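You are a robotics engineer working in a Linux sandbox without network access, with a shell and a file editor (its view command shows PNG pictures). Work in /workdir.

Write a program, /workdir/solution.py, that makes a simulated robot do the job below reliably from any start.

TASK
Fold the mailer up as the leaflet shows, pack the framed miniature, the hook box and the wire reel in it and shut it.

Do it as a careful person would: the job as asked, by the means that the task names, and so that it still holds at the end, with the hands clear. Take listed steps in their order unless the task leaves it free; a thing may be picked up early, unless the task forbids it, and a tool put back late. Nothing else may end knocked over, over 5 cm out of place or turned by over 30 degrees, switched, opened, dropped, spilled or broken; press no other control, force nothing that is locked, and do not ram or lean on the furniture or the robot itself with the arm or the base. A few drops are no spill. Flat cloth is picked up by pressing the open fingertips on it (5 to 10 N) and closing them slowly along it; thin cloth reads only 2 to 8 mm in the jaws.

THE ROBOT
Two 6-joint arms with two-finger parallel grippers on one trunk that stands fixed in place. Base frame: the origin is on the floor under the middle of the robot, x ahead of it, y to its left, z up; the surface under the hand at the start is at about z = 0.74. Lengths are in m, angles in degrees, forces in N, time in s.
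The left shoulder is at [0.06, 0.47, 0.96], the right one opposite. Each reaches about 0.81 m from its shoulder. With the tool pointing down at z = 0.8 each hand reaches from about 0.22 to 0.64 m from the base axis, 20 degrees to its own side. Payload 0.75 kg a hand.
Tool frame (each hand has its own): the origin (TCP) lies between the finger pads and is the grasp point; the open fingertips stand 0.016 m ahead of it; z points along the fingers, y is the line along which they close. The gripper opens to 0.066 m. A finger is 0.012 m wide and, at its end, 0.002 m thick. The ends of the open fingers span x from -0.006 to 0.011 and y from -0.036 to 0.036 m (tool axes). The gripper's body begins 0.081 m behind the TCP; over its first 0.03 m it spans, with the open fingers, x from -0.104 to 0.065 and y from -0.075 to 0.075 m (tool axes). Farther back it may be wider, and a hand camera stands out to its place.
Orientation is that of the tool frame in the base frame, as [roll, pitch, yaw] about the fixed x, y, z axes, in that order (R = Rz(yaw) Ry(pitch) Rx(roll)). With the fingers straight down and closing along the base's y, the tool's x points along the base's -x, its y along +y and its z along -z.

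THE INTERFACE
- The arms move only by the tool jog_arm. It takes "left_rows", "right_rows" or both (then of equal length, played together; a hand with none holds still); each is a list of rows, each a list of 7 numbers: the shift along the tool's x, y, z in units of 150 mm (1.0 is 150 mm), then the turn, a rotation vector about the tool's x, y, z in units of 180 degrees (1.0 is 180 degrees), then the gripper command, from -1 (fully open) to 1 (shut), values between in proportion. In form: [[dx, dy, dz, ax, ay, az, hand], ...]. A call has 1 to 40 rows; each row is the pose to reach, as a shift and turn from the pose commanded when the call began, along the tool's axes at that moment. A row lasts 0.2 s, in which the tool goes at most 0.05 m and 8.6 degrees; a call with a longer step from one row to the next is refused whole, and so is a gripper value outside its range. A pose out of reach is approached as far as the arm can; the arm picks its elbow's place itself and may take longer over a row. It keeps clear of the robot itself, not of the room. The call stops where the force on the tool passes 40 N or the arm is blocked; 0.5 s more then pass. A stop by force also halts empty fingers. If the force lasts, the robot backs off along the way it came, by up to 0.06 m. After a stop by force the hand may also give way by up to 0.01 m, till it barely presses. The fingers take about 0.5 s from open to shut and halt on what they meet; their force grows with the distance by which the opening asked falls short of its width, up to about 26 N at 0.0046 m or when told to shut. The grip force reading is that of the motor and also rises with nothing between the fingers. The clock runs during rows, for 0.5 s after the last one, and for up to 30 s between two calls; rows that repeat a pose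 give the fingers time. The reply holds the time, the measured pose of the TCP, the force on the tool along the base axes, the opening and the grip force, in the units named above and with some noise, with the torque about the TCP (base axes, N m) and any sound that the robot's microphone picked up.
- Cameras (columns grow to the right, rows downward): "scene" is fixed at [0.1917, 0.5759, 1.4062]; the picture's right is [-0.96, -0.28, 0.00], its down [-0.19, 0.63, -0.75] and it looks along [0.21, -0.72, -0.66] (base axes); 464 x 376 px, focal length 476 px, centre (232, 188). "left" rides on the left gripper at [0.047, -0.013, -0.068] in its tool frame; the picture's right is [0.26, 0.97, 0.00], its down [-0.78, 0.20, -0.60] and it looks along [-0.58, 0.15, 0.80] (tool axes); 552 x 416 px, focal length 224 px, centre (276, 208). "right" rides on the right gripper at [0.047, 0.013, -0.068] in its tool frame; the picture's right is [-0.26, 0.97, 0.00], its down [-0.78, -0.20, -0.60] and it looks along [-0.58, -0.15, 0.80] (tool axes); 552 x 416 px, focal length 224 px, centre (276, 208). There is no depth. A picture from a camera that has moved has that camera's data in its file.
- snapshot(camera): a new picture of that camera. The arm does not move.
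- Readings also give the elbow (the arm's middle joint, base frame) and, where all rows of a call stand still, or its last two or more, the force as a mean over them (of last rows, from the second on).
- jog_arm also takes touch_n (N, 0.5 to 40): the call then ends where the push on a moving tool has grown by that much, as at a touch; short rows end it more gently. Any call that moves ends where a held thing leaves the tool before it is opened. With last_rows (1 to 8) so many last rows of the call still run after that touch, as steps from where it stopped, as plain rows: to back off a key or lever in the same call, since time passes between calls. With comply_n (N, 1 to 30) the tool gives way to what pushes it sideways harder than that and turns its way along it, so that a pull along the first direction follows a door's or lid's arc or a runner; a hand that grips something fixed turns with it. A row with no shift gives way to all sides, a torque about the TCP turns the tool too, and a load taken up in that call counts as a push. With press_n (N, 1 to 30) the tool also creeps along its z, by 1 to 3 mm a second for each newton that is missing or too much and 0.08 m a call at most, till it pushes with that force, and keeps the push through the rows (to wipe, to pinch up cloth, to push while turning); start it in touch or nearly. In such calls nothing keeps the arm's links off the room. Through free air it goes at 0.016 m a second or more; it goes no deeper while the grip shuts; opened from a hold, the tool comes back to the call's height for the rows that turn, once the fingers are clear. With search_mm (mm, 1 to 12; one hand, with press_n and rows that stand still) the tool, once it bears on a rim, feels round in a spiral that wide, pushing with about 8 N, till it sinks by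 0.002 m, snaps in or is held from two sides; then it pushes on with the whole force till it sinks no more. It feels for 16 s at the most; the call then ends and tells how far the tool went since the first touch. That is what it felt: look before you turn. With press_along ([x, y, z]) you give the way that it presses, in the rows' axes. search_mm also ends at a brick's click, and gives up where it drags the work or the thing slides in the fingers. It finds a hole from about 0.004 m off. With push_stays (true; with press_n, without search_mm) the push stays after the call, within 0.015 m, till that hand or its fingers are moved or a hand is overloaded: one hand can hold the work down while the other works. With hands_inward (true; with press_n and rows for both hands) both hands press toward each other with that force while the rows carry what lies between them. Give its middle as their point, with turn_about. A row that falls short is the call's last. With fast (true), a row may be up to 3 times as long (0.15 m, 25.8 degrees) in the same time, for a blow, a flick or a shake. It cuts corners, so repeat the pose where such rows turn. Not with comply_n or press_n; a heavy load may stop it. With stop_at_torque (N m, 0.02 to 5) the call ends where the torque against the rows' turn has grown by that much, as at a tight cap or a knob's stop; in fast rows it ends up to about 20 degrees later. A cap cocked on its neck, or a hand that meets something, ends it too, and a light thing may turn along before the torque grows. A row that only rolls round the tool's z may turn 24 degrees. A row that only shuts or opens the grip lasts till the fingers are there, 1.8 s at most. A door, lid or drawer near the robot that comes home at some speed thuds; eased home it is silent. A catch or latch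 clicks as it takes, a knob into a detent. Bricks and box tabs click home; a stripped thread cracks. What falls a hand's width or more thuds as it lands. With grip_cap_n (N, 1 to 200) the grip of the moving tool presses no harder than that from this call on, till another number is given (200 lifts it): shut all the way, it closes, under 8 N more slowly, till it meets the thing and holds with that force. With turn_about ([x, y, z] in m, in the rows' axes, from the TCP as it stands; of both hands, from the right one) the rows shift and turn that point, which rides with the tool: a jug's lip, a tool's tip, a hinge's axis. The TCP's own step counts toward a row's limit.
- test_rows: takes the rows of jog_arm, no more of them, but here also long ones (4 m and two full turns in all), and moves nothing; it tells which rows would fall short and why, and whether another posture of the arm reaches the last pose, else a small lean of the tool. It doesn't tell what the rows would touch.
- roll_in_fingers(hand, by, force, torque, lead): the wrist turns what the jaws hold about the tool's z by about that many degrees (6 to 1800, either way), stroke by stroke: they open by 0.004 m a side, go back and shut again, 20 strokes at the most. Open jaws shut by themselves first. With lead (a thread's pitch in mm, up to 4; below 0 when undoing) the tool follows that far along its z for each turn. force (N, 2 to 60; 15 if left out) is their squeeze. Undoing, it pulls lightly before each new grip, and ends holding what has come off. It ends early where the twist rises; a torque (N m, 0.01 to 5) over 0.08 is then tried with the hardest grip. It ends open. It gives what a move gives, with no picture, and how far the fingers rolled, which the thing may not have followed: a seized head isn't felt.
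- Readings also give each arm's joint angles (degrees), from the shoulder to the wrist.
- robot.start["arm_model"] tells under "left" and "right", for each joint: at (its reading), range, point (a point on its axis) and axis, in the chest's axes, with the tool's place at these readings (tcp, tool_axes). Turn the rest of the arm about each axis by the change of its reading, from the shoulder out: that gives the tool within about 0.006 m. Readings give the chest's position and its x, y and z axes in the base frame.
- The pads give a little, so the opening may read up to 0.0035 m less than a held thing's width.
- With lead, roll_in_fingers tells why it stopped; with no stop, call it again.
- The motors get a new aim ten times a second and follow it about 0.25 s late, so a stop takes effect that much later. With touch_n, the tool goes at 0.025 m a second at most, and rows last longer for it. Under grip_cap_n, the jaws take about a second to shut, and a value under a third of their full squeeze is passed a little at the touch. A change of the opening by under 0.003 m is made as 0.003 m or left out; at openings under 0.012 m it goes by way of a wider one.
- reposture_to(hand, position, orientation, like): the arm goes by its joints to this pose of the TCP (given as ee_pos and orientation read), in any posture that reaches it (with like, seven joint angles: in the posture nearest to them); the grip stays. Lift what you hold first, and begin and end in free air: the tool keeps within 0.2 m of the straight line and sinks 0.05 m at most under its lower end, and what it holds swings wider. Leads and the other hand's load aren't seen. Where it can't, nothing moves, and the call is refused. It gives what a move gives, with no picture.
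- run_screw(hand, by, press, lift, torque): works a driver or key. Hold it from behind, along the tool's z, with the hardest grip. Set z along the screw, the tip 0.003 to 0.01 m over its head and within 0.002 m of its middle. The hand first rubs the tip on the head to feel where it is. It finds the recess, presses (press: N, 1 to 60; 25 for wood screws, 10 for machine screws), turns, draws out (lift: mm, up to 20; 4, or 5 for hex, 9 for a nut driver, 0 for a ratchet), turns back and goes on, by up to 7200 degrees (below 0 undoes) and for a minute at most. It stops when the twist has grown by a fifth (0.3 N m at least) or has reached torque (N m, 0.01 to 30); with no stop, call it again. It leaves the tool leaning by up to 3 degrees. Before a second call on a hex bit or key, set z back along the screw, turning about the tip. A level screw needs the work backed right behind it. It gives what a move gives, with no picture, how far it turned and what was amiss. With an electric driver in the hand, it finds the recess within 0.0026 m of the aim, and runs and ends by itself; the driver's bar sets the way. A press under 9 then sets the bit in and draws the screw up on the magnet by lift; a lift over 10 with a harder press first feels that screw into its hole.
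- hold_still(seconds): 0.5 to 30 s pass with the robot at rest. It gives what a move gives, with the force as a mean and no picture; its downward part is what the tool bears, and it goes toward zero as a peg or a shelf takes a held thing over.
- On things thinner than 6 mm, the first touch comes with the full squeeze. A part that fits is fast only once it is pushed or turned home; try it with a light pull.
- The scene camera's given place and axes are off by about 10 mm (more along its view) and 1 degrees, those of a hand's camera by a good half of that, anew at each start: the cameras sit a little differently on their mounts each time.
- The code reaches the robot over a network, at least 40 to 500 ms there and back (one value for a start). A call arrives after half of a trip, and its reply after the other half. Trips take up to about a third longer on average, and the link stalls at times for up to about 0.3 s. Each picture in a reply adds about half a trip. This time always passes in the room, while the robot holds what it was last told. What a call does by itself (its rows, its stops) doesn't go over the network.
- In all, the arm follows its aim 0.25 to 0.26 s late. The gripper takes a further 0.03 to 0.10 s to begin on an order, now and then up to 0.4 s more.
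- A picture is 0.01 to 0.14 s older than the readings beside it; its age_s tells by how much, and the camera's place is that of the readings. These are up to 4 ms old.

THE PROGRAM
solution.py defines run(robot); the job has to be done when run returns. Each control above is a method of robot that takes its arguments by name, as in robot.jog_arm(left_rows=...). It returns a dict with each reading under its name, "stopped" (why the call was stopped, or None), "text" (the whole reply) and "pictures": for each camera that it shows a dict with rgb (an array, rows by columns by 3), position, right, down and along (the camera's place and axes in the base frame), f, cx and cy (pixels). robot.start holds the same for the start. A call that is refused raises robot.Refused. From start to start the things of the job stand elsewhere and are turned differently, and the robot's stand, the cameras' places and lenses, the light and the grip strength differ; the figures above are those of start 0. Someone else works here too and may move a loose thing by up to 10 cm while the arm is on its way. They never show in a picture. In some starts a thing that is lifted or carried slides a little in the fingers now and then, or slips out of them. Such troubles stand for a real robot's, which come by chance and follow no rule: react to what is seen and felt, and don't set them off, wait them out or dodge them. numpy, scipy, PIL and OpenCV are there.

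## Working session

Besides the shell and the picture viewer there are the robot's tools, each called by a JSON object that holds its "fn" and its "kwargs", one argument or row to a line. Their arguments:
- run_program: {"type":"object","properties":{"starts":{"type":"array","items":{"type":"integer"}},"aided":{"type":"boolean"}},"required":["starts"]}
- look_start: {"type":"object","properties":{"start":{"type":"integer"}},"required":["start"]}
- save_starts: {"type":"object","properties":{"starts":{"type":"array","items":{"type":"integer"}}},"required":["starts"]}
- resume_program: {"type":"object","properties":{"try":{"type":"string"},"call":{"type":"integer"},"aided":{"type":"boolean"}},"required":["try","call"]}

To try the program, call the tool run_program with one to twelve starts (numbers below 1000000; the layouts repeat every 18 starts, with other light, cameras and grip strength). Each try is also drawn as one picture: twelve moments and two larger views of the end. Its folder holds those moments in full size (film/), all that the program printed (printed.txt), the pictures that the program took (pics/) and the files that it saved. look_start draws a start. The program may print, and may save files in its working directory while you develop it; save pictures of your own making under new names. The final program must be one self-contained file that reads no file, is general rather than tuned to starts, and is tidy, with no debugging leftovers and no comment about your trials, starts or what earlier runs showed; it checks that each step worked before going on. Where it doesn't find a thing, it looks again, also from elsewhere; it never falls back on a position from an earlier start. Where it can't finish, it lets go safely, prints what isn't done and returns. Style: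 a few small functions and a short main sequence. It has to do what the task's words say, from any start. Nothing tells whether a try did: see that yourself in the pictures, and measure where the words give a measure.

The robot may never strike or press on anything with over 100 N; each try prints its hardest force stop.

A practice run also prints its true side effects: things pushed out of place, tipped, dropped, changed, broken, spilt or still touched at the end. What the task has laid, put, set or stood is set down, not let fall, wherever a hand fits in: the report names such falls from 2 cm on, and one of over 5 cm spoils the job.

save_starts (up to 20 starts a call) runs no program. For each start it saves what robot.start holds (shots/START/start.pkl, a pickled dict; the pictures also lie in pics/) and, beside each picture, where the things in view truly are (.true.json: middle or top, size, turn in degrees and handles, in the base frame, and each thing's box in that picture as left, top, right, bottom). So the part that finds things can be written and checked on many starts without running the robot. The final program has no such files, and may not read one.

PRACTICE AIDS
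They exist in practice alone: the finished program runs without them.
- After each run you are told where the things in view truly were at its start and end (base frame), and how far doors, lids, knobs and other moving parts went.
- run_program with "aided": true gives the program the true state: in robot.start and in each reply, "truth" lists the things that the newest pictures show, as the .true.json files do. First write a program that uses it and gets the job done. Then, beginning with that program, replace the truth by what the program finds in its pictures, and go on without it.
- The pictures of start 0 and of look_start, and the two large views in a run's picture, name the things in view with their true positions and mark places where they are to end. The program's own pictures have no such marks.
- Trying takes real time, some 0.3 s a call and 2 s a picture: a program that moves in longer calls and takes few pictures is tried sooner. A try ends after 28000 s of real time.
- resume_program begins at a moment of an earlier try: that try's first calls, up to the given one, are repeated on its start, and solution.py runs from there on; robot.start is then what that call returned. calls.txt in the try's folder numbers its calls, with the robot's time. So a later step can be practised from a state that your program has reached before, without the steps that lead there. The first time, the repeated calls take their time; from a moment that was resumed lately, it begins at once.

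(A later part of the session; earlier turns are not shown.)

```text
truly, at the end (base frame, m): mailer middle [0.379, -0.01, 0.741], turned -91.0 degrees; framed miniature middle [0.384, 0.025, 0.751], turned -1.0 degrees; mailer inside top [0.383, -0.01, 0.743], turned -91.0 degrees; hook box middle [0.408, -0.045, 0.751], turned -92.0 degrees; wire reel middle [0.361, -0.048, 0.751], turned -52.0 degrees; mailer right wall top middle [0.377, -0.11, 0.805], turned to 82.5 degrees (shut 90.0, open 0.0); mailer left wall top middle [0.381, 0.09, 0.805], turned to 82.3 degrees (shut 90.0, open 0.0); mailer left outer wall middle [0.381, 0.093, 0.773], turned to 89.6 degrees (shut 90.0, open 0.0); mailer right outer wall middle [0.377, -0.114, 0.773], turned to 89.6 degrees (shut 90.0, open 0.0); mailer left inner wall middle [0.381, 0.086, 0.774], turned to 97.0 degrees (shut 90.0, open 0.0); mailer right inner wall middle [0.378, -0.107, 0.774], turned to 96.8 degrees (shut 90.0, open 0.0); mailer right lid wing middle [0.379, -0.099, 0.779], turned to 97.2 degrees (shut 90.0, open 0.0); mailer left lid wing middle [0.382, 0.079, 0.779], turned to 97.5 degrees (shut 90.0, open 0.0); mailer lid middle [0.38, -0.01, 0.802], turned to 91.5 degrees (shut 90.0, open 0.0); mailer front wall middle [0.325, -0.009, 0.773], turned to 89.3 degrees (shut 90.0, open 0.0); mailer tuck flap middle [0.328, -0.009, 0.772], turned to 88.1 degrees (shut 90.0, open 0.0)
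truly, parts that move: mailer left wall top turns from 90 (shut) to 0 (open) degrees: 0 at the start, 0 to 91.8 on the way, 82.3 at the end; mailer left outer wall turns from 90 (shut) to 0 (open) degrees: -0 at the start, -0 to 90.4 on the way, 89.6 at the end; mailer left inner wall turns from 90 (shut) to 0 (open) degrees: 0 at the start, 0 to 103.7 on the way, 97 at the end; mailer left front ear turns from 90 (shut) to 0 (open) degrees: -0 at the start, -15.9 to 147.8 on the way, 89.5 at the end; mailer left back ear turns from 90 (shut) to 0 (open) degrees: 0 at the start, 0 to 156.2 on the way, 89.5 at the end; mailer right inner wall turns from 90 (shut) to 0 (open) degrees: 0 at the start, -0.1 to 110.2 on the way, 96.8 at the end; mailer right wall top turns from 90 (shut) to 0 (open) degrees: 0 at the start, -0.1 to 98.1 on the way, 82.5 at the end; mailer right outer wall turns from 90 (shut) to 0 (open) degrees: -0 at the start, -0 to 90.4 on the way, 89.6 at the end
The mailer is folded, packed and shut.

start 1006: the program ran to its end; ended at 1660 s after 799 calls; force stops 0; side effects: none; picture: runs/082_start1006/film.png
truly, at the start (base frame, m): mailer middle [0.339, -0.097, 0.741], turned -80.0 degrees; framed miniature middle [0.595, 0.259, 0.748], turned -6.0 degrees; mailer inside top [0.343, -0.096, 0.743], turned -80.0 degrees; hook box middle [0.519, -0.293, 0.748], turned 111.0 degrees; wire reel middle [0.62, -0.37, 0.748], turned -152.0 degrees; mailer right wall top middle [0.369, -0.264, 0.741], turned to 0.0 degrees (shut 90.0, open 0.0); mailer right inner wall middle [0.375, -0.298, 0.741], turned to 0.0 degrees (shut 90.0, open 0.0); mailer right back ear middle [0.444, -0.204, 0.741], turned to 0.0 degrees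 (shut 90.0, open 0.0); mailer right outer wall middle [0.363, -0.23, 0.741], turned to -0.0 degrees (shut 90.0, open 0.0); mailer right lid wing middle [0.526, -0.181, 0.741], turned to 0.0 degrees (shut 90.0, open 0.0); mailer right front ear middle [0.278, -0.234, 0.741], turned to -0.0 degrees (shut 90.0, open 0.0); mailer back wall middle [0.423, -0.082, 0.741], turned to -0.0 degrees (shut 90.0, open 0.0); mailer lid middle [0.506, -0.067, 0.741], turned to -0.0 degrees (shut 90.0, open 0.0); mailer left outer wall middle [0.315, 0.036, 0.741], turned to -0.0 degrees (shut 90.0, open 0.0); mailer left wall top middle [0.309, 0.07, 0.741], turned to 0.0 degrees (shut 90.0, open 0.0); mailer left front ear middle [0.235, 0.01, 0.741], turned to -0.0 degrees (shut 90.0, open 0.0)
truly, at the end (base frame, m): mailer middle [0.368, -0.021, 0.741], turned -89.0 degrees; framed miniature middle [0.375, 0.015, 0.751], turned 1.0 degrees; mailer inside top [0.372, -0.021, 0.743], turned -89.0 degrees; hook box middle [0.399, -0.057, 0.751], turned -90.0 degrees; wire reel middle [0.356, -0.061, 0.751], turned -133.0 degrees; mailer left wall top middle [0.367, 0.08, 0.805], turned to 80.3 degrees (shut 90.0, open 0.0); mailer right wall top middle [0.37, -0.121, 0.805], turned to 83.8 degrees (shut 90.0, open 0.0); mailer left outer wall middle [0.367, 0.083, 0.773], turned to 89.6 degrees (shut 90.0, open 0.0); mailer right outer wall middle [0.37, -0.124, 0.773], turned to 89.6 degrees (shut 90.0, open 0.0); mailer left inner wall middle [0.367, 0.076, 0.775], turned to 99.0 degrees (shut 90.0, open 0.0); mailer left lid wing middle [0.368, 0.069, 0.779], turned to 95.6 degrees (shut 90.0, open 0.0); mailer right inner wall middle [0.37, -0.117, 0.774], turned to 95.6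 degrees (shut 90.0, open 0.0); mailer right lid wing middle [0.371, -0.109, 0.779], turned to 99.2 degrees (shut 90.0, open 0.0); mailer lid middle [0.369, -0.021, 0.802], turned to 91.5 degrees (shut 90.0, open 0.0); mailer front wall middle [0.314, -0.021, 0.773], turned to 89.3 degrees (shut 90.0, open 0.0); mailer tuck flap middle [0.317, -0.021, 0.772], turned to 88.1 degrees (shut 90.0, open 0.0)
truly, parts that move: mailer right wall top turns from 90 (shut) to 0 (open) degrees: 0 at the start, -0.1 to 99 on the way, 83.8 at the end; mailer right inner wall turns from 90 (shut) to 0 (open) degrees: 0 at the start, 0 to 109 on the way, 95.6 at the end; mailer right back ear turns from 90 (shut) to 0 (open) degrees: 0 at the start, 0 to 151.5 on the way, 89.5 at the end; mailer right outer wall turns from 90 (shut) to 0 (open) degrees: -0 at the start, -0.1 to 90.4 on the way, 89.6 at the end; mailer right lid wing turns from 90 (shut) to 0 (open) degrees: 0 at the start, 0 to 168.5 on the way, 99.2 at the end; mailer right front ear turns from 90 (shut) to 0 (open) degrees: -0 at the start, -13 to 147.1 on the way, 89.5 at the end; mailer back wall turns from 90 (shut) to 0 (open) degrees: -0 at the start, -0 to 91.3 on the way, 91 at the end; mailer lid turns from 90 (shut) to 0 (open) degrees: -0 at the start, -1.7 to 91.5 on the way, 91.5 at the end
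The mailer is folded, packed and shut.

start 1007: the program ran to its end; ended at 1588 s after 798 calls; force stops 0; side effects: none; picture: runs/082_start1007/film.png
truly, at the start (base frame, m): mailer middle [0.344, -0.122, 0.741], turned -89.0 degrees; framed miniature middle [0.445, 0.293, 0.748], turned 122.0 degrees; mailer inside top [0.348, -0.122, 0.743], turned -89.0 degrees; hook box middle [0.68, -0.395, 0.748], turned -20.0 degrees; wire reel middle [0.645, -0.297, 0.748], turned -63.0 degrees; mailer left front ear middle [0.259, 0.001, 0.741], turned to -0.0 degrees (shut 90.0, open 0.0); mailer left wall top middle [0.343, 0.048, 0.741], turned to 0.0 degrees (shut 90.0, open 0.0); mailer left inner wall middle [0.342, 0.082, 0.741], turned to 0.0 degrees (shut 90.0, open 0.0); mailer left outer wall middle [0.343, 0.013, 0.741], turned to -0.0 degrees (shut 90.0, open 0.0); mailer right outer wall middle [0.345, -0.257, 0.741], turned to -0.0 degrees (shut 90.0, open 0.0); mailer right wall top middle [0.346, -0.292, 0.741], turned to 0.0 degrees (shut 90.0, open 0.0); mailer right front ear middle [0.261, -0.247, 0.741], turned to -0.0 degrees (shut 90.0, open 0.0); mailer right inner wall middle [0.346, -0.326, 0.741], turned to 0.0 degrees (shut 90.0, open 0.0); mailer right back ear middle [0.429, -0.245, 0.741], turned to 0.0 degrees (shut 90.0, open 0.0); mailer left back ear middle [0.427, 0.002, 0.741], turned to 0.0 degrees (shut 90.0, open 0.0); mailer front wall middle [0.259, -0.123, 0.741], turned to -0.0 degrees (shut 90.0, open 0.0)
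truly, at the end (base frame, m): mailer middle [0.369, -0.011, 0.741], turned -90.0 degrees; framed miniature middle [0.371, 0.024, 0.751], turned 0.0 degrees; mailer inside top [0.373, -0.011, 0.743], turned -90.0 degrees; hook box middle [0.4, -0.046, 0.751], turned -91.0 degrees; wire reel middle [0.358, -0.048, 0.751], turned -64.0 degrees; mailer left wall top middle [0.368, 0.089, 0.805], turned to 81.3 degrees (shut 90.0, open 0.0); mailer right wall top middle [0.369, -0.111, 0.805], turned to 85.6 degrees (shut 90.0, open 0.0); mailer left outer wall middle [0.368, 0.093, 0.773], turned to 89.6 degrees (shut 90.0, open 0.0); mailer right outer wall middle [0.369, -0.114, 0.773], turned to 89.6 degrees (shut 90.0, open 0.0); mailer left inner wall middle [0.368, 0.085, 0.775], turned to 98.0 degrees (shut 90.0, open 0.0); mailer left lid wing middle [0.369, 0.077, 0.779], turned to 98.8 degrees (shut 90.0, open 0.0); mailer right inner wall middle [0.369, -0.107, 0.774], turned to 93.8 degrees (shut 90.0, open 0.0); mailer right lid wing middle [0.37, -0.1, 0.779], turned to 97.8 degrees (shut 90.0, open 0.0); mailer lid middle [0.369, -0.011, 0.802], turned to 91.5 degrees (shut 90.0, open 0.0); mailer front wall middle [0.314, -0.011, 0.773], turned to 89.3 degrees (shut 90.0, open 0.0); mailer tuck flap middle [0.317, -0.011, 0.772], turned to 88.1 degrees (shut 90.0, open 0.0)
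truly, parts that move: mailer left front ear turns from 90 (shut) to 0 (open) degrees: -0 at the start, -13.3 to 148.5 on the way, 89.5 at the end; mailer left wall top turns from 90 (shut) to 0 (open) degrees: 0 at the start, 0 to 89.4 on the way, 81.3 at the end; mailer left inner wall turns from 90 (shut) to 0 (open) degrees: 0 at the start, 0 to 111 on the way, 98 at the end; mailer left outer wall turns from 90 (shut) to 0 (open) degrees: -0 at the start, -0 to 91.5 on the way, 89.6 at the end; mailer right outer wall turns from 90 (shut) to 0 (open) degrees: -0 at the start, -0.1 to 90.4 on the way, 89.6 at the end; mailer right wall top turns from 90 (shut) to 0 (open) degrees: 0 at the start, 0 to 97.4 on the way, 85.6 at the end; mailer right front ear turns from 90 (shut) to 0 (open) degrees: -0 at the start, -13.3 to 156 on the way, 89.5 at the end; mailer right inner wall turns from 90 (shut) to 0 (open) degrees: 0 at the start, 0 to 111.6 on the way, 93.8 at the end
The mailer is folded, packed and shut.

start 1008: the program ran to its end; ended at 1646 s after 796 calls; force stops 0; side effects: none; picture: runs/082_start1008/film.png
truly, at the start (base frame, m): mailer middle [0.347, -0.091, 0.741], turned -91.0 degrees; framed miniature middle [0.506, 0.205, 0.748], turned 32.0 degrees; mailer inside top [0.351, -0.091, 0.743], turned -91.0 degrees; hook box middle [0.554, -0.313, 0.748], turned -148.0 degrees; wire reel middle [0.465, -0.297, 0.748], turned 95.0 degrees; mailer left wall top middle [0.35, 0.079, 0.741], turned to 0.0 degrees (shut 90.0, open 0.0); mailer left inner wall middle [0.351, 0.113, 0.741], turned to 0.0 degrees (shut 90.0, open 0.0); mailer left outer wall middle [0.35, 0.044, 0.741], turned to -0.0 degrees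 (shut 90.0, open 0.0); mailer right inner wall middle [0.342, -0.295, 0.741], turned to 0.0 degrees (shut 90.0, open 0.0); mailer right wall top middle [0.343, -0.261, 0.741], turned to 0.0 degrees (shut 90.0, open 0.0); mailer right outer wall middle [0.343, -0.226, 0.741], turned to -0.0 degrees (shut 90.0, open 0.0); mailer left front ear middle [0.265, 0.035, 0.741], turned to -0.0 degrees (shut 90.0, open 0.0); mailer left back ear middle [0.433, 0.031, 0.741], turned to 0.0 degrees (shut 90.0, open 0.0); mailer right front ear middle [0.26, -0.213, 0.741], turned to -0.0 degrees (shut 90.0, open 0.0); mailer right back ear middle [0.428, -0.216, 0.741], turned to 0.0 degrees (shut 90.0, open 0.0); mailer left lid wing middle [0.519, 0.021, 0.741], turned to 0.0 degrees (shut 90.0, open 0.0)
truly, at the end (base frame, m): mailer middle [0.372, -0.019, 0.741], turned -90.0 degrees; framed miniature middle [0.378, 0.016, 0.751], turned 0.0 degrees; mailer inside top [0.376, -0.019, 0.743], turned -90.0 degrees; hook box middle [0.4, -0.058, 0.751], turned -90.0 degrees; wire reel middle [0.357, -0.06, 0.751], turned 100.0 degrees; mailer left wall top middle [0.372, 0.081, 0.805], turned to 83.1 degrees (shut 90.0, open 0.0); mailer right wall top middle [0.371, -0.119, 0.805], turned to 83.5 degrees (shut 90.0, open 0.0); mailer left outer wall middle [0.372, 0.084, 0.773], turned to 89.6 degrees (shut 90.0, open 0.0); mailer right outer wall middle [0.371, -0.123, 0.773], turned to 89.6 degrees (shut 90.0, open 0.0); mailer left inner wall middle [0.372, 0.077, 0.774], turned to 96.2 degrees (shut 90.0, open 0.0); mailer left lid wing middle [0.374, 0.071, 0.779], turned to 95.0 degrees (shut 90.0, open 0.0); mailer right inner wall middle [0.371, -0.115, 0.774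], turned to 95.9 degrees (shut 90.0, open 0.0); mailer right lid wing middle [0.372, -0.109, 0.779], turned to 96.1 degrees (shut 90.0, open 0.0); mailer right back ear middle [0.4, -0.119, 0.771], turned to 89.5 degrees (shut 90.0, open 0.0); mailer lid middle [0.372, -0.019, 0.802], turned to 91.5 degrees (shut 90.0, open 0.0); mailer front wall middle [0.317, -0.019, 0.773], turned to 89.4 degrees (shut 90.0, open 0.0)
truly, parts that move: mailer left wall top turns from 90 (shut) to 0 (open) degrees: 0 at the start, -0.1 to 91.4 on the way, 83.1 at the end; mailer left inner wall turns from 90 (shut) to 0 (open) degrees: 0 at the start, -0.1 to 104.7 on the way, 96.2 at the end; mailer left outer wall turns from 90 (shut) to 0 (open) degrees: -0 at the start, -0.1 to 90.4 on the way, 89.6 at the end; mailer right inner wall turns from 90 (shut) to 0 (open) degrees: 0 at the start, 0 to 101.9 on the way, 95.9 at the end; mailer right wall top turns from 90 (shut) to 0 (open) degrees: 0 at the start, 0 to 99 on the way, 83.5 at the end; mailer right outer wall turns from 90 (shut) to 0 (open) degrees: -0 at the start, -0.1 to 90.4 on the way, 89.6 at the end; mailer left front ear turns from 90 (shut) to 0 (open) degrees: -0 at the start, -14.5 to 152.8 on the way, 89.5 at the end; mailer left back ear turns from 90 (shut) to 0 (open) degrees: 0 at the start, 0 to 154.6 on the way, 89.5 at the end
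The mailer is folded, packed and shut.

start 1009: the program ran to its end; ended at 1560 s after 770 calls; force stops 0; side effects: none; picture: runs/082_start1009/film.png
truly, at the start (base frame, m): mailer middle [0.355, -0.106, 0.741], turned -110.0 degrees; framed miniature middle [0.609, 0.253, 0.748], turned 102.0 degrees; mailer inside top [0.359, -0.108, 0.743], turned -110.0 degrees; hook box middle [0.546, -0.343, 0.748], turned 56.0 degrees; wire reel middle [0.325, -0.419, 0.748], turned 32.0 degrees; mailer left front ear middle [0.318, 0.038, 0.741], turned to -0.0 degrees (shut 90.0, open 0.0); mailer left outer wall middle [0.401, 0.021, 0.741], turned to -0.0 degrees (shut 90.0, open 0.0); mailer left wall top middle [0.412, 0.053, 0.741], turned to 0.0 degrees (shut 90.0, open 0.0); mailer left inner wall middle [0.424, 0.086, 0.741], turned to 0.0 degrees (shut 90.0, open 0.0); mailer left back ear middle [0.476, -0.018, 0.741], turned to 0.0 degrees (shut 90.0, open 0.0); mailer front wall middle [0.275, -0.078, 0.741], turned to -0.0 degrees (shut 90.0, open 0.0); mailer back wall middle [0.436, -0.135, 0.741], turned to -0.0 degrees (shut 90.0, open 0.0); mailer left lid wing middle [0.554, -0.055, 0.741], turned to 0.0 degrees (shut 90.0, open 0.0); mailer lid middle [0.515, -0.164, 0.741], turned to -0.0 degrees (shut 90.0, open 0.0); mailer right outer wall middle [0.31, -0.234, 0.741], turned to -0.0 degrees (shut 90.0, open 0.0); mailer right lid wing middle [0.476, -0.272, 0.741], turned to 0.0 degrees (shut 90.0, open 0.0)
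truly, at the end (base frame, m): mailer middle [0.37, -0.011, 0.741], turned -90.0 degrees; framed miniature middle [0.376, 0.023, 0.751], turned -180.0 degrees; mailer inside top [0.374, -0.011, 0.743], turned -90.0 degrees; hook box middle [0.4, -0.047, 0.751], turned 90.0 degrees; wire reel middle [0.355, -0.05, 0.751], turned 52.0 degrees; mailer right wall top middle [0.37, -0.112, 0.805], turned to 87.0 degrees (shut 90.0, open 0.0); mailer left wall top middle [0.37, 0.089, 0.805], turned to 83.9 degrees (shut 90.0, open 0.0); mailer right outer wall middle [0.37, -0.115, 0.773], turned to 89.6 degrees (shut 90.0, open 0.0); mailer left outer wall middle [0.37, 0.092, 0.773], turned to 89.6 degrees (shut 90.0, open 0.0); mailer right inner wall middle [0.37, -0.108, 0.774], turned to 92.3 degrees (shut 90.0, open 0.0); mailer right lid wing middle [0.372, -0.1, 0.779], turned to 99.3 degrees (shut 90.0, open 0.0); mailer left inner wall middle [0.37, 0.085, 0.774], turned to 95.4 degrees (shut 90.0, open 0.0); mailer left lid wing middle [0.371, 0.077, 0.779], turned to 98.2 degrees (shut 90.0, open 0.0); mailer lid middle [0.371, -0.011, 0.802], turned to 91.5 degrees (shut 90.0, open 0.0); mailer front wall middle [0.316, -0.011, 0.773], turned to 89.4 degrees (shut 90.0, open 0.0); mailer tuck flap middle [0.319, -0.011, 0.772], turned to 88.1 degrees (shut 90.0, open 0.0)
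truly, parts that move: mailer left front ear turns from 90 (shut) to 0 (open) degrees: -0 at the start, -18.3 to 153 on the way, 89.5 at the end; mailer left outer wall turns from 90 (shut) to 0 (open) degrees: -0 at the start, -0 to 90.4 on the way, 89.6 at the end; mailer left wall top turns from 90 (shut) to 0 (open) degrees: 0 at the start, 0 to 90.7 on the way, 83.9 at the end; mailer left inner wall turns from 90 (shut) to 0 (open) degrees: 0 at the start, 0 to 109.3 on the way, 95.4 at the end; mailer left back ear turns from 90 (shut) to 0 (open) degrees: 0 at the start, 0 to 155.4 on the way, 89.5 at the end; mailer front wall turns from 90 (shut) to 0 (open) degrees: -0 at the start, -0 to 143.1 on the way, 89.4 at the end; mailer back wall turns from 90 (shut) to 0 (open) degrees: -0 at the start, -0 to 92.5 on the way, 91 at the end; mailer left lid wing turns from 90 (shut) to 0 (open) degrees: 0 at the start, -1.4 to 166.5 on the way, 98.2 at the end
The mailer is folded, packed and shut.

start 1010: the program ran to its end; ended at 1522 s after 780 calls; force stops 0; side effects: none; picture: runs/082_start1010/film.png
truly, at the start (base frame, m): mailer middle [0.348, -0.009, 0.741], turned -86.0 degrees; framed miniature middle [0.528, 0.241, 0.748], turned 60.0 degrees; mailer inside top [0.352, -0.008, 0.743], turned -86.0 degrees; hook box middle [0.414, -0.351, 0.748], turned -44.0 degrees; wire reel middle [0.52, -0.318, 0.748], turned -110.0 degrees; mailer left outer wall middle [0.339, 0.126, 0.741], turned to -0.0 degrees (shut 90.0, open 0.0); mailer left wall top middle [0.336, 0.161, 0.741], turned to 0.0 degrees (shut 90.0, open 0.0); mailer left back ear middle [0.423, 0.121, 0.741], turned to 0.0 degrees (shut 90.0, open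 0.0); mailer left front ear middle [0.255, 0.109, 0.741], turned to -0.0 degrees (shut 90.0, open 0.0); mailer left inner wall middle [0.334, 0.195, 0.741], turned to 0.0 degrees (shut 90.0, open 0.0); mailer back wall middle [0.434, -0.003, 0.741], turned to -0.0 degrees (shut 90.0, open 0.0); mailer front wall middle [0.263, -0.015, 0.741], turned to 0.0 degrees (shut 90.0, open 0.0); mailer left lid wing middle [0.509, 0.118, 0.741], turned to 0.0 degrees (shut 90.0, open 0.0); mailer lid middle [0.517, 0.003, 0.741], turned to -0.0 degrees (shut 90.0, open 0.0); mailer right inner wall middle [0.363, -0.212, 0.741], turned to 0.0 degrees (shut 90.0, open 0.0); mailer right wall top middle [0.36, -0.178, 0.741], turned to 0.0 degrees (shut 90.0, open 0.0)
truly, at the end (base frame, m): mailer middle [0.374, -0.018, 0.741], turned -90.0 degrees; framed miniature middle [0.374, 0.016, 0.751], turned -180.0 degrees; mailer inside top [0.378, -0.018, 0.743], turned -90.0 degrees; hook box middle [0.405, -0.053, 0.751], turned 90.0 degrees; wire reel middle [0.358, -0.058, 0.751], turned -110.0 degrees; mailer right wall top middle [0.374, -0.118, 0.805], turned to 83.6 degrees (shut 90.0, open 0.0); mailer left wall top middle [0.374, 0.082, 0.805], turned to 84.2 degrees (shut 90.0, open 0.0); mailer right outer wall middle [0.374, -0.121, 0.773], turned to 89.6 degrees (shut 90.0, open 0.0); mailer left outer wall middle [0.374, 0.086, 0.773], turned to 89.6 degrees (shut 90.0, open 0.0); mailer right inner wall middle [0.374, -0.114, 0.774], turned to 95.8 degrees (shut 90.0, open 0.0); mailer right lid wing middle [0.375, -0.106, 0.779], turned to 99.5 degrees (shut 90.0, open 0.0); mailer left inner wall middle [0.374, 0.079, 0.774], turned to 95.1 degrees (shut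 90.0, open 0.0); mailer left lid wing middle [0.376, 0.07, 0.779], turned to 99.5 degrees (shut 90.0, open 0.0); mailer lid middle [0.375, -0.018, 0.802], turned to 91.5 degrees (shut 90.0, open 0.0); mailer front wall middle [0.32, -0.018, 0.773], turned to 89.3 degrees (shut 90.0, open 0.0); mailer tuck flap middle [0.323, -0.018, 0.772], turned to 88.1 degrees (shut 90.0, open 0.0)
truly, parts that move: mailer left outer wall turns from 90 (shut) to 0 (open) degrees: -0 at the start, -0 to 90.4 on the way, 89.6 at the end; mailer left wall top turns from 90 (shut) to 0 (open) degrees: 0 at the start, -0.1 to 92.8 on the way, 84.2 at the end; mailer left back ear turns from 90 (shut) to 0 (open) degrees: 0 at the start, 0 to 151.5 on the way, 89.5 at the end; mailer left front ear turns from 90 (shut) to 0 (open) degrees: -0 at the start, -14.1 to 154.6 on the way, 89.5 at the end; mailer left inner wall turns from 90 (shut) to 0 (open) degrees: 0 at the start, -0.1 to 101.7 on the way, 95.1 at the end; mailer back wall turns from 90 (shut) to 0 (open) degrees: -0 at the start, -0 to 92.5 on the way, 91.1 at the end; mailer front wall turns from 90 (shut) to 0 (open) degrees: 0 at the start, 0 to 141.7 on the way, 89.3 at the end; mailer left lid wing turns from 90 (shut) to 0 (open) degrees: 0 at the start, -1.5 to 168.8 on the way, 99.5 at the end
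The mailer is folded, packed and shut.

start 1011: the program ran to its end; ended at 1674 s after 777 calls; force stops 0; side effects: none; picture: runs/082_start1011/film.png
truly, at the start (base frame, m): mailer middle [0.351, -0.139, 0.741], turned -87.0 degrees; framed miniature middle [0.48, 0.224, 0.748], turned 70.0 degrees; mailer inside top [0.355, -0.139, 0.743], turned -87.0 degrees; hook box middle [0.345, -0.463, 0.748], turned 5.0 degrees; wire reel middle [0.267, -0.407, 0.748], turned 126.0 degrees; mailer left front ear middle [0.261, -0.019, 0.741], turned to -0.0 degrees (shut 90.0, open 0.0); mailer left outer wall middle [0.345, -0.004, 0.741], turned to -0.0 degrees (shut 90.0, open 0.0); mailer left wall top middle [0.343, 0.031, 0.741], turned to 0.0 degrees (shut 90.0, open 0.0); mailer left inner wall middle [0.341, 0.065, 0.741], turned to 0.0 degrees (shut 90.0, open 0.0); mailer front wall middle [0.266, -0.143, 0.741], turned to 0.0 degrees (shut 90.0, open 0.0); mailer left back ear middle [0.429, -0.011, 0.741], turned to 0.0 degrees (shut 90.0, open 0.0); mailer back wall middle [0.436, -0.135, 0.741], turned to -0.0 degrees (shut 90.0, open 0.0); mailer right inner wall middle [0.36, -0.343, 0.741], turned to 0.0 degrees (shut 90.0, open 0.0); mailer right wall top middle [0.359, -0.309, 0.741], turned to 0.0 degrees (shut 90.0, open 0.0); mailer left lid wing middle [0.515, -0.016, 0.741], turned to 0.0 degrees (shut 90.0, open 0.0); mailer right outer wall middle [0.357, -0.274, 0.741], turned to -0.0 degrees (shut 90.0, open 0.0)
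truly, at the end (base frame, m): mailer middle [0.369, -0.01, 0.741], turned -90.0 degrees; framed miniature middle [0.372, 0.026, 0.751], turned -180.0 degrees; mailer inside top [0.373, -0.01, 0.743], turned -90.0 degrees; hook box middle [0.4, -0.045, 0.751], turned 91.0 degrees; wire reel middle [0.351, -0.047, 0.751], turned -113.0 degrees; mailer right wall top middle [0.37, -0.111, 0.805], turned to 81.3 degrees (shut 90.0, open 0.0); mailer left wall top middle [0.368, 0.09, 0.805], turned to 79.2 degrees (shut 90.0, open 0.0); mailer right outer wall middle [0.37, -0.114, 0.773], turned to 89.6 degrees (shut 90.0, open 0.0); mailer left outer wall middle [0.368, 0.093, 0.773], turned to 89.7 degrees (shut 90.0, open 0.0); mailer right inner wall middle [0.37, -0.107, 0.775], turned to 97.9 degrees (shut 90.0, open 0.0); mailer left inner wall middle [0.368, 0.086, 0.775], turned to 100.0 degrees (shut 90.0, open 0.0); mailer right lid wing middle [0.371, -0.099, 0.779], turned to 97.4 degrees (shut 90.0, open 0.0); mailer left lid wing middle [0.37, 0.079, 0.779], turned to 97.1 degrees (shut 90.0, open 0.0); mailer right back ear middle [0.399, -0.11, 0.771], turned to 89.5 degrees (shut 90.0, open 0.0); mailer lid middle [0.37, -0.01, 0.802], turned to 91.5 degrees (shut 90.0, open 0.0); mailer front wall middle [0.315, -0.011, 0.773], turned to 89.3 degrees (shut 90.0, open 0.0)
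truly, parts that move: mailer left front ear turns from 90 (shut) to 0 (open) degrees: -0 at the start, -13.1 to 149.8 on the way, 89.5 at the end; mailer left outer wall turns from 90 (shut) to 0 (open) degrees: -0 at the start, -0.1 to 90.9 on the way, 89.7 at the end; mailer left wall top turns from 90 (shut) to 0 (open) degrees: 0 at the start, 0 to 87.6 on the way, 79.2 at the end; mailer left inner wall turns from 90 (shut) to 0 (open) degrees: 0 at the start, 0 to 111.3 on the way, 100 at the end; mailer front wall turns from 90 (shut) to 0 (open) degrees: 0 at the start, 0 to 141.2 on the way, 89.3 at the end; mailer left back ear turns from 90 (shut) to 0 (open) degrees: 0 at the start, 0 to 157.3 on the way, 89.5 at the end; mailer back wall turns from 90 (shut) to 0 (open) degrees: -0 at the start, -0 to 92.5 on the way, 91 at the end; mailer right inner wall turns from 90 (shut) to 0 (open) degrees: 0 at the start, 0 to 103.5 on the way, 97.9 at the end
The mailer is folded, packed and shut.
```

```bash
cd /workdir && ls runs | tail -15 && cmp solution.py v/final_082.py && echo same && wc -l solution.py && ls runs/082_start1000
```

```text
080_start276
080_start277
081_start269
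082_start1000
082_start1001
082_start1002
082_start1003
082_start1004
082_start1005
082_start1006
082_start1007
082_start1008
082_start1009
082_start1010
082_start1011
same
1676 solution.py
calls.txt
film
film.png
pics
printed.txt
solution.py
```

View /workdir/runs/082_start1000/film.png

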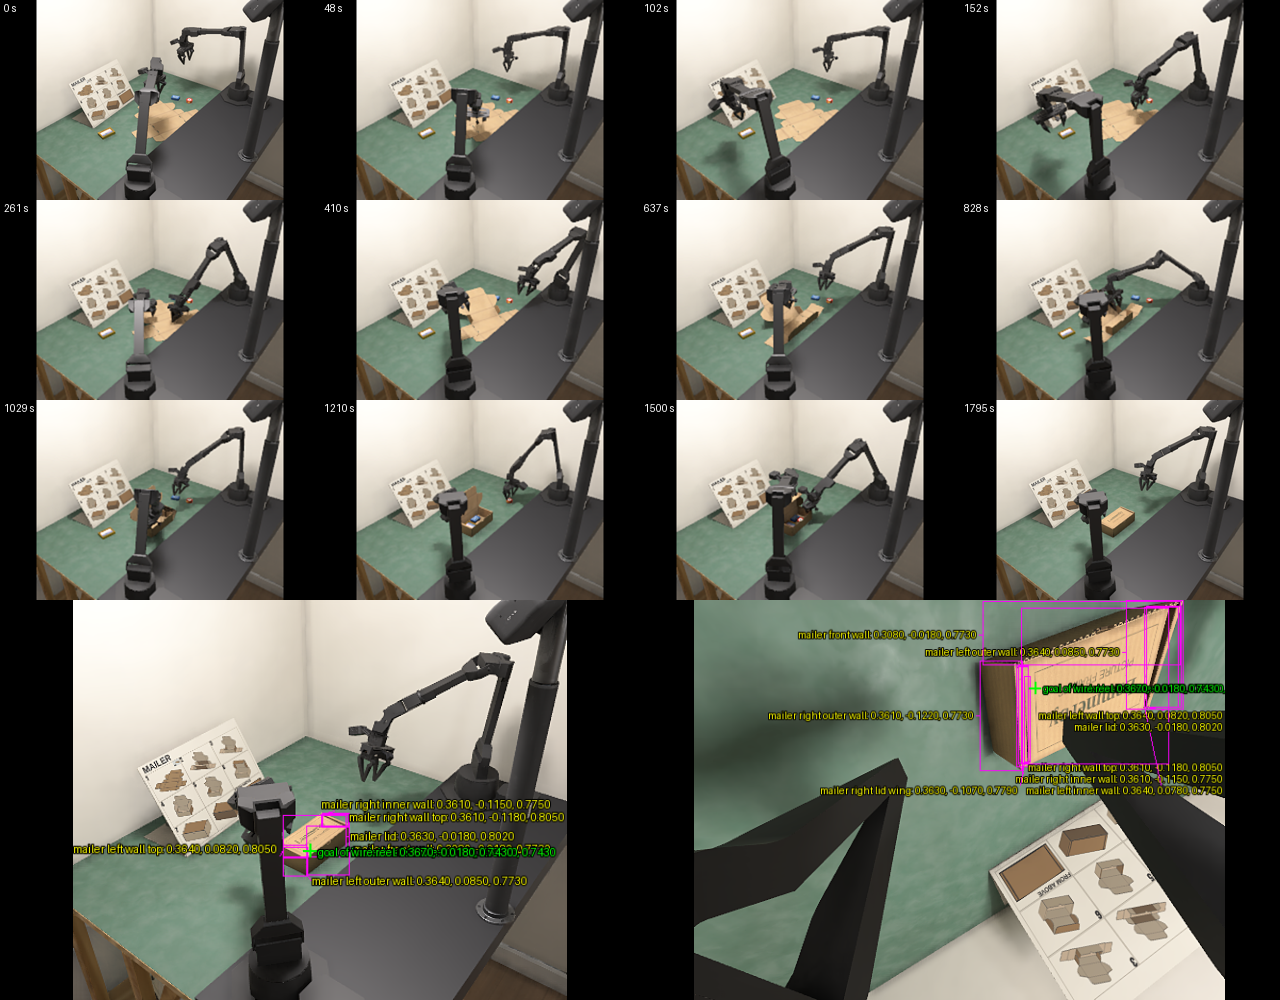

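```bash
cd /workdir && for s in 1000 1002 1004; do echo == $s; cat runs/082_start$s/printed.txt | head -30; grep -n -i -E "left the tool|force|stopped" runs/082_start$s/calls.txt | cut -c1-220 | head -12; done; head -5 runs/082_start1000/calls.txt | cut -c1-200
```

```text
== 1000
the left arm was stopped: stopped in row 4 (right hand): the force on the tool passed its limit at 40 N (the readings are from after the stop); the commanded pose is now the measured one
the right arm was stopped: stopped in row 1 (right hand): the held thing left the tool; the commanded pose is now the measured one
the right arm was stopped: stopped in row 22 (right hand): the force on the tool passed its limit at 40 N (the readings are from after the stop); the commanded pose is now the measured one
The mailer is folded, packed and shut.
== 1002
the right arm was stopped: stopped in row 6 (right hand): the held thing left the tool; the commanded pose is now the measured one
The mailer is folded, packed and shut.
== 1004
the right arm does not reach
the right arm does not reach
The mailer is folded, packed and shut.
1 0.9 s reposture_to
2 1.9 s reposture_to
3 4.6 s jog_arm
4 6.0 s hold_still
5 6.3 s snapshot
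```

{"fn": "run_program", "kwargs": {
  "starts": [1012,1013,1014,1015,1016,1017,1022,1030,1031,1033,1035,1040]
}}

```text
start 1012: the program ran to its end; ended at 1689 s after 773 calls; force stops 0; side effects: none; picture: runs/083_start1012/film.png
truly, at the start (base frame, m): mailer middle [0.361, -0.108, 0.741], turned -70.0 degrees; framed miniature middle [0.476, 0.288, 0.748], turned 160.0 degrees; mailer inside top [0.365, -0.106, 0.743], turned -70.0 degrees; hook box middle [0.583, -0.372, 0.748], turned 49.0 degrees; wire reel middle [0.451, -0.389, 0.748], turned 88.0 degrees; mailer right inner wall middle [0.432, -0.299, 0.741], turned to 0.0 degrees (shut 90.0, open 0.0); mailer right wall top middle [0.42, -0.267, 0.741], turned to 0.0 degrees (shut 90.0, open 0.0); mailer right outer wall middle [0.408, -0.234, 0.741], turned to -0.0 degrees (shut 90.0, open 0.0); mailer right front ear middle [0.325, -0.253, 0.741], turned to -0.0 degrees (shut 90.0, open 0.0); mailer right back ear middle [0.483, -0.194, 0.741], turned to 0.0 degrees (shut 90.0, open 0.0); mailer front wall middle [0.281, -0.137, 0.741], turned to -0.0 degrees (shut 90.0, open 0.0); mailer right lid wing middle [0.56, -0.157, 0.741], turned to 0.0 degrees (shut 90.0, open 0.0); mailer left outer wall middle [0.314, 0.019, 0.741], turned to -0.0 degrees (shut 90.0, open 0.0); mailer left wall top middle [0.302, 0.052, 0.741], turned to 0.0 degrees (shut 90.0, open 0.0); mailer left front ear middle [0.239, -0.021, 0.741], turned to -0.0 degrees (shut 90.0, open 0.0); mailer left inner wall middle [0.29, 0.084, 0.741], turned to 0.0 degrees (shut 90.0, open 0.0)
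truly, at the end (base frame, m): mailer middle [0.375, -0.009, 0.741], turned -90.0 degrees; framed miniature middle [0.376, 0.025, 0.751], turned 0.0 degrees; mailer inside top [0.379, -0.009, 0.743], turned -90.0 degrees; hook box middle [0.407, -0.043, 0.751], turned 91.0 degrees; wire reel middle [0.36, -0.049, 0.751], turned 109.0 degrees; mailer right wall top middle [0.375, -0.109, 0.805], turned to 80.3 degrees (shut 90.0, open 0.0); mailer left wall top middle [0.375, 0.091, 0.805], turned to 81.9 degrees (shut 90.0, open 0.0); mailer right outer wall middle [0.375, -0.113, 0.773], turned to 89.6 degrees (shut 90.0, open 0.0); mailer left outer wall middle [0.375, 0.094, 0.773], turned to 89.6 degrees (shut 90.0, open 0.0); mailer right inner wall middle [0.375, -0.106, 0.775], turned to 98.9 degrees (shut 90.0, open 0.0); mailer right lid wing middle [0.376, -0.098, 0.779], turned to 98.5 degrees (shut 90.0, open 0.0); mailer left inner wall middle [0.375, 0.087, 0.774], turned to 97.3 degrees (shut 90.0, open 0.0); mailer left lid wing middle [0.376, 0.08, 0.779], turned to 97.8 degrees (shut 90.0, open 0.0); mailer lid middle [0.375, -0.009, 0.802], turned to 91.5 degrees (shut 90.0, open 0.0); mailer front wall middle [0.321, -0.009, 0.773], turned to 89.4 degrees (shut 90.0, open 0.0); mailer tuck flap middle [0.324, -0.009, 0.772], turned to 88.1 degrees (shut 90.0, open 0.0)
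truly, parts that move: mailer right inner wall turns from 90 (shut) to 0 (open) degrees: 0 at the start, -0.1 to 106.5 on the way, 98.9 at the end; mailer right wall top turns from 90 (shut) to 0 (open) degrees: 0 at the start, -0.1 to 91.3 on the way, 80.3 at the end; mailer right outer wall turns from 90 (shut) to 0 (open) degrees: -0 at the start, -0.1 to 90.4 on the way, 89.6 at the end; mailer right front ear turns from 90 (shut) to 0 (open) degrees: -0 at the start, -18.5 to 155.2 on the way, 89.5 at the end; mailer right back ear turns from 90 (shut) to 0 (open) degrees: 0 at the start, 0 to 154.8 on the way, 89.5 at the end; mailer front wall turns from 90 (shut) to 0 (open) degrees: -0 at the start, -0 to 143.2 on the way, 89.4 at the end; mailer right lid wing turns from 90 (shut) to 0 (open) degrees: 0 at the start, 0 to 167.2 on the way, 98.5 at the end; mailer left outer wall turns from 90 (shut) to 0 (open) degrees: -0 at the start, -0 to 90.4 on the way, 89.6 at the end
The mailer is folded, packed and shut.

start 1013: the program ran to its end; ended at 1628 s after 768 calls; force stops 0; side effects: none; picture: runs/083_start1013/film.png
truly, at the start (base frame, m): mailer middle [0.289, -0.073, 0.741], turned -79.0 degrees; framed miniature middle [0.417, 0.254, 0.748], turned -23.0 degrees; mailer inside top [0.293, -0.072, 0.743], turned -79.0 degrees; hook box middle [0.593, -0.318, 0.748], turned -97.0 degrees; wire reel middle [0.441, -0.28, 0.748], turned 117.0 degrees; mailer left back ear middle [0.347, 0.065, 0.741], turned to 0.0 degrees (shut 90.0, open 0.0); mailer left outer wall middle [0.263, 0.059, 0.741], turned to -0.0 degrees (shut 90.0, open 0.0); mailer left lid wing middle [0.433, 0.073, 0.741], turned to 0.0 degrees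 (shut 90.0, open 0.0); mailer left wall top middle [0.256, 0.093, 0.741], turned to 0.0 degrees (shut 90.0, open 0.0); mailer left inner wall middle [0.249, 0.127, 0.741], turned to 0.0 degrees (shut 90.0, open 0.0); mailer back wall middle [0.373, -0.056, 0.741], turned to -0.0 degrees (shut 90.0, open 0.0); mailer lid middle [0.456, -0.04, 0.741], turned to -0.0 degrees (shut 90.0, open 0.0); mailer left front ear middle [0.182, 0.031, 0.741], turned to -0.0 degrees (shut 90.0, open 0.0); mailer right inner wall middle [0.33, -0.273, 0.741], turned to 0.0 degrees (shut 90.0, open 0.0); mailer right wall top middle [0.323, -0.24, 0.741], turned to 0.0 degrees (shut 90.0, open 0.0); mailer tuck flap middle [0.534, -0.024, 0.741], turned to -0.0 degrees (shut 90.0, open 0.0)
truly, at the end (base frame, m): mailer middle [0.374, -0.013, 0.741], turned -89.0 degrees; framed miniature middle [0.374, 0.022, 0.751], turned -179.0 degrees; mailer inside top [0.378, -0.013, 0.743], turned -89.0 degrees; hook box middle [0.407, -0.047, 0.751], turned -90.0 degrees; wire reel middle [0.36, -0.052, 0.751], turned 116.0 degrees; mailer right wall top middle [0.374, -0.113, 0.805], turned to 82.5 degrees (shut 90.0, open 0.0); mailer left wall top middle [0.373, 0.087, 0.805], turned to 83.7 degrees (shut 90.0, open 0.0); mailer left outer wall middle [0.373, 0.091, 0.773], turned to 89.6 degrees (shut 90.0, open 0.0); mailer right outer wall middle [0.374, -0.116, 0.773], turned to 89.6 degrees (shut 90.0, open 0.0); mailer right inner wall middle [0.374, -0.109, 0.774], turned to 96.8 degrees (shut 90.0, open 0.0); mailer left inner wall middle [0.373, 0.083, 0.774], turned to 95.6 degrees (shut 90.0, open 0.0); mailer left lid wing middle [0.374, 0.077, 0.779], turned to 94.7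 degrees (shut 90.0, open 0.0); mailer right lid wing middle [0.376, -0.103, 0.779], turned to 95.8 degrees (shut 90.0, open 0.0); mailer lid middle [0.374, -0.013, 0.802], turned to 91.5 degrees (shut 90.0, open 0.0); mailer front wall middle [0.319, -0.013, 0.773], turned to 89.4 degrees (shut 90.0, open 0.0); mailer tuck flap middle [0.322, -0.013, 0.772], turned to 88.1 degrees (shut 90.0, open 0.0)
truly, parts that move: mailer left back ear turns from 90 (shut) to 0 (open) degrees: 0 at the start, 0 to 156.5 on the way, 89.5 at the end; mailer left outer wall turns from 90 (shut) to 0 (open) degrees: -0 at the start, -0 to 91 on the way, 89.6 at the end; mailer left lid wing turns from 90 (shut) to 0 (open) degrees: 0 at the start, -0.4 to 160.6 on the way, 94.7 at the end; mailer left wall top turns from 90 (shut) to 0 (open) degrees: 0 at the start, -0.1 to 91.2 on the way, 83.7 at the end; mailer left inner wall turns from 90 (shut) to 0 (open) degrees: 0 at the start, -0.2 to 102.6 on the way, 95.6 at the end; mailer back wall turns from 90 (shut) to 0 (open) degrees: -0 at the start, -0 to 91.2 on the way, 91 at the end; mailer lid turns from 90 (shut) to 0 (open) degrees: -0 at the start, -1.6 to 91.5 on the way, 91.5 at the end; mailer left front ear turns from 90 (shut) to 0 (open) degrees: -0 at the start, -17.1 to 158.4 on the way, 89.7 at the end
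The mailer is folded, packed and shut.

start 1014: the program ran to its end; ended at 1052 s after 509 calls; force stops 0; side effects: none; picture: runs/083_start1014/film.png
truly, at the start (base frame, m): mailer middle [0.343, -0.057, 0.741], turned -118.0 degrees; framed miniature middle [0.51, 0.313, 0.748], turned 76.0 degrees; mailer inside top [0.347, -0.059, 0.743], turned -118.0 degrees; hook box middle [0.515, -0.392, 0.748], turned 169.0 degrees; wire reel middle [0.599, -0.282, 0.748], turned -99.0 degrees; mailer right back ear middle [0.358, -0.206, 0.741], turned to 0.0 degrees (shut 90.0, open 0.0); mailer right lid wing middle [0.437, -0.239, 0.741], turned to 0.0 degrees (shut 90.0, open 0.0); mailer right outer wall middle [0.279, -0.176, 0.741], turned to -0.0 degrees (shut 90.0, open 0.0); mailer right wall top middle [0.262, -0.206, 0.741], turned to 0.0 degrees (shut 90.0, open 0.0); mailer front wall middle [0.268, -0.016, 0.741], turned to -0.0 degrees (shut 90.0, open 0.0); mailer right inner wall middle [0.246, -0.236, 0.741], turned to 0.0 degrees (shut 90.0, open 0.0); mailer left front ear middle [0.328, 0.092, 0.741], turned to -0.0 degrees (shut 90.0, open 0.0); mailer back wall middle [0.419, -0.098, 0.741], turned to -0.0 degrees (shut 90.0, open 0.0); mailer left outer wall middle [0.408, 0.062, 0.741], turned to -0.0 degrees (shut 90.0, open 0.0); mailer lid middle [0.492, -0.138, 0.741], turned to -0.0 degrees (shut 90.0, open 0.0); mailer left wall top middle [0.424, 0.092, 0.741], turned to 0.0 degrees (shut 90.0, open 0.0)
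truly, at the end (base frame, m): mailer middle [0.375, -0.06, 0.741], turned -114.0 degrees; framed miniature middle [0.51, 0.313, 0.748], turned 76.0 degrees; mailer inside top [0.379, -0.061, 0.743], turned -114.0 degrees; hook box middle [0.515, -0.392, 0.748], turned 169.0 degrees; wire reel middle [0.599, -0.282, 0.748], turned -99.0 degrees; mailer left front ear middle [0.372, 0.077, 0.771], turned to -0.5 degrees (shut 90.0, open 0.0); mailer right inner wall middle [0.294, -0.244, 0.755], turned to 19.7 degrees (shut 90.0, open 0.0); mailer left inner wall middle [0.457, 0.125, 0.753], turned to 10.2 degrees (shut 90.0, open 0.0); mailer right front ear middle [0.303, -0.137, 0.775], turned to 90.2 degrees (shut 90.0, open 0.0); mailer right wall top middle [0.307, -0.215, 0.742], turned to 5.5 degrees (shut 90.0, open 0.0); mailer left wall top middle [0.444, 0.096, 0.742], turned to 7.9 degrees (shut 90.0, open 0.0); mailer right outer wall middle [0.321, -0.183, 0.742], turned to 0.0 degrees (shut 90.0, open 0.0); mailer left outer wall middle [0.43, 0.064, 0.742], turned to 0.4 degrees (shut 90.0, open 0.0); mailer right back ear middle [0.39, -0.175, 0.779], turned to 90.0 degrees (shut 90.0, open 0.0); mailer left back ear middle [0.47, 0.007, 0.779], turned to 91.1 degrees (shut 90.0, open 0.0); mailer right lid wing middle [0.456, -0.221, 0.82], turned to -0.0 degrees (shut 90.0, open 0.0)
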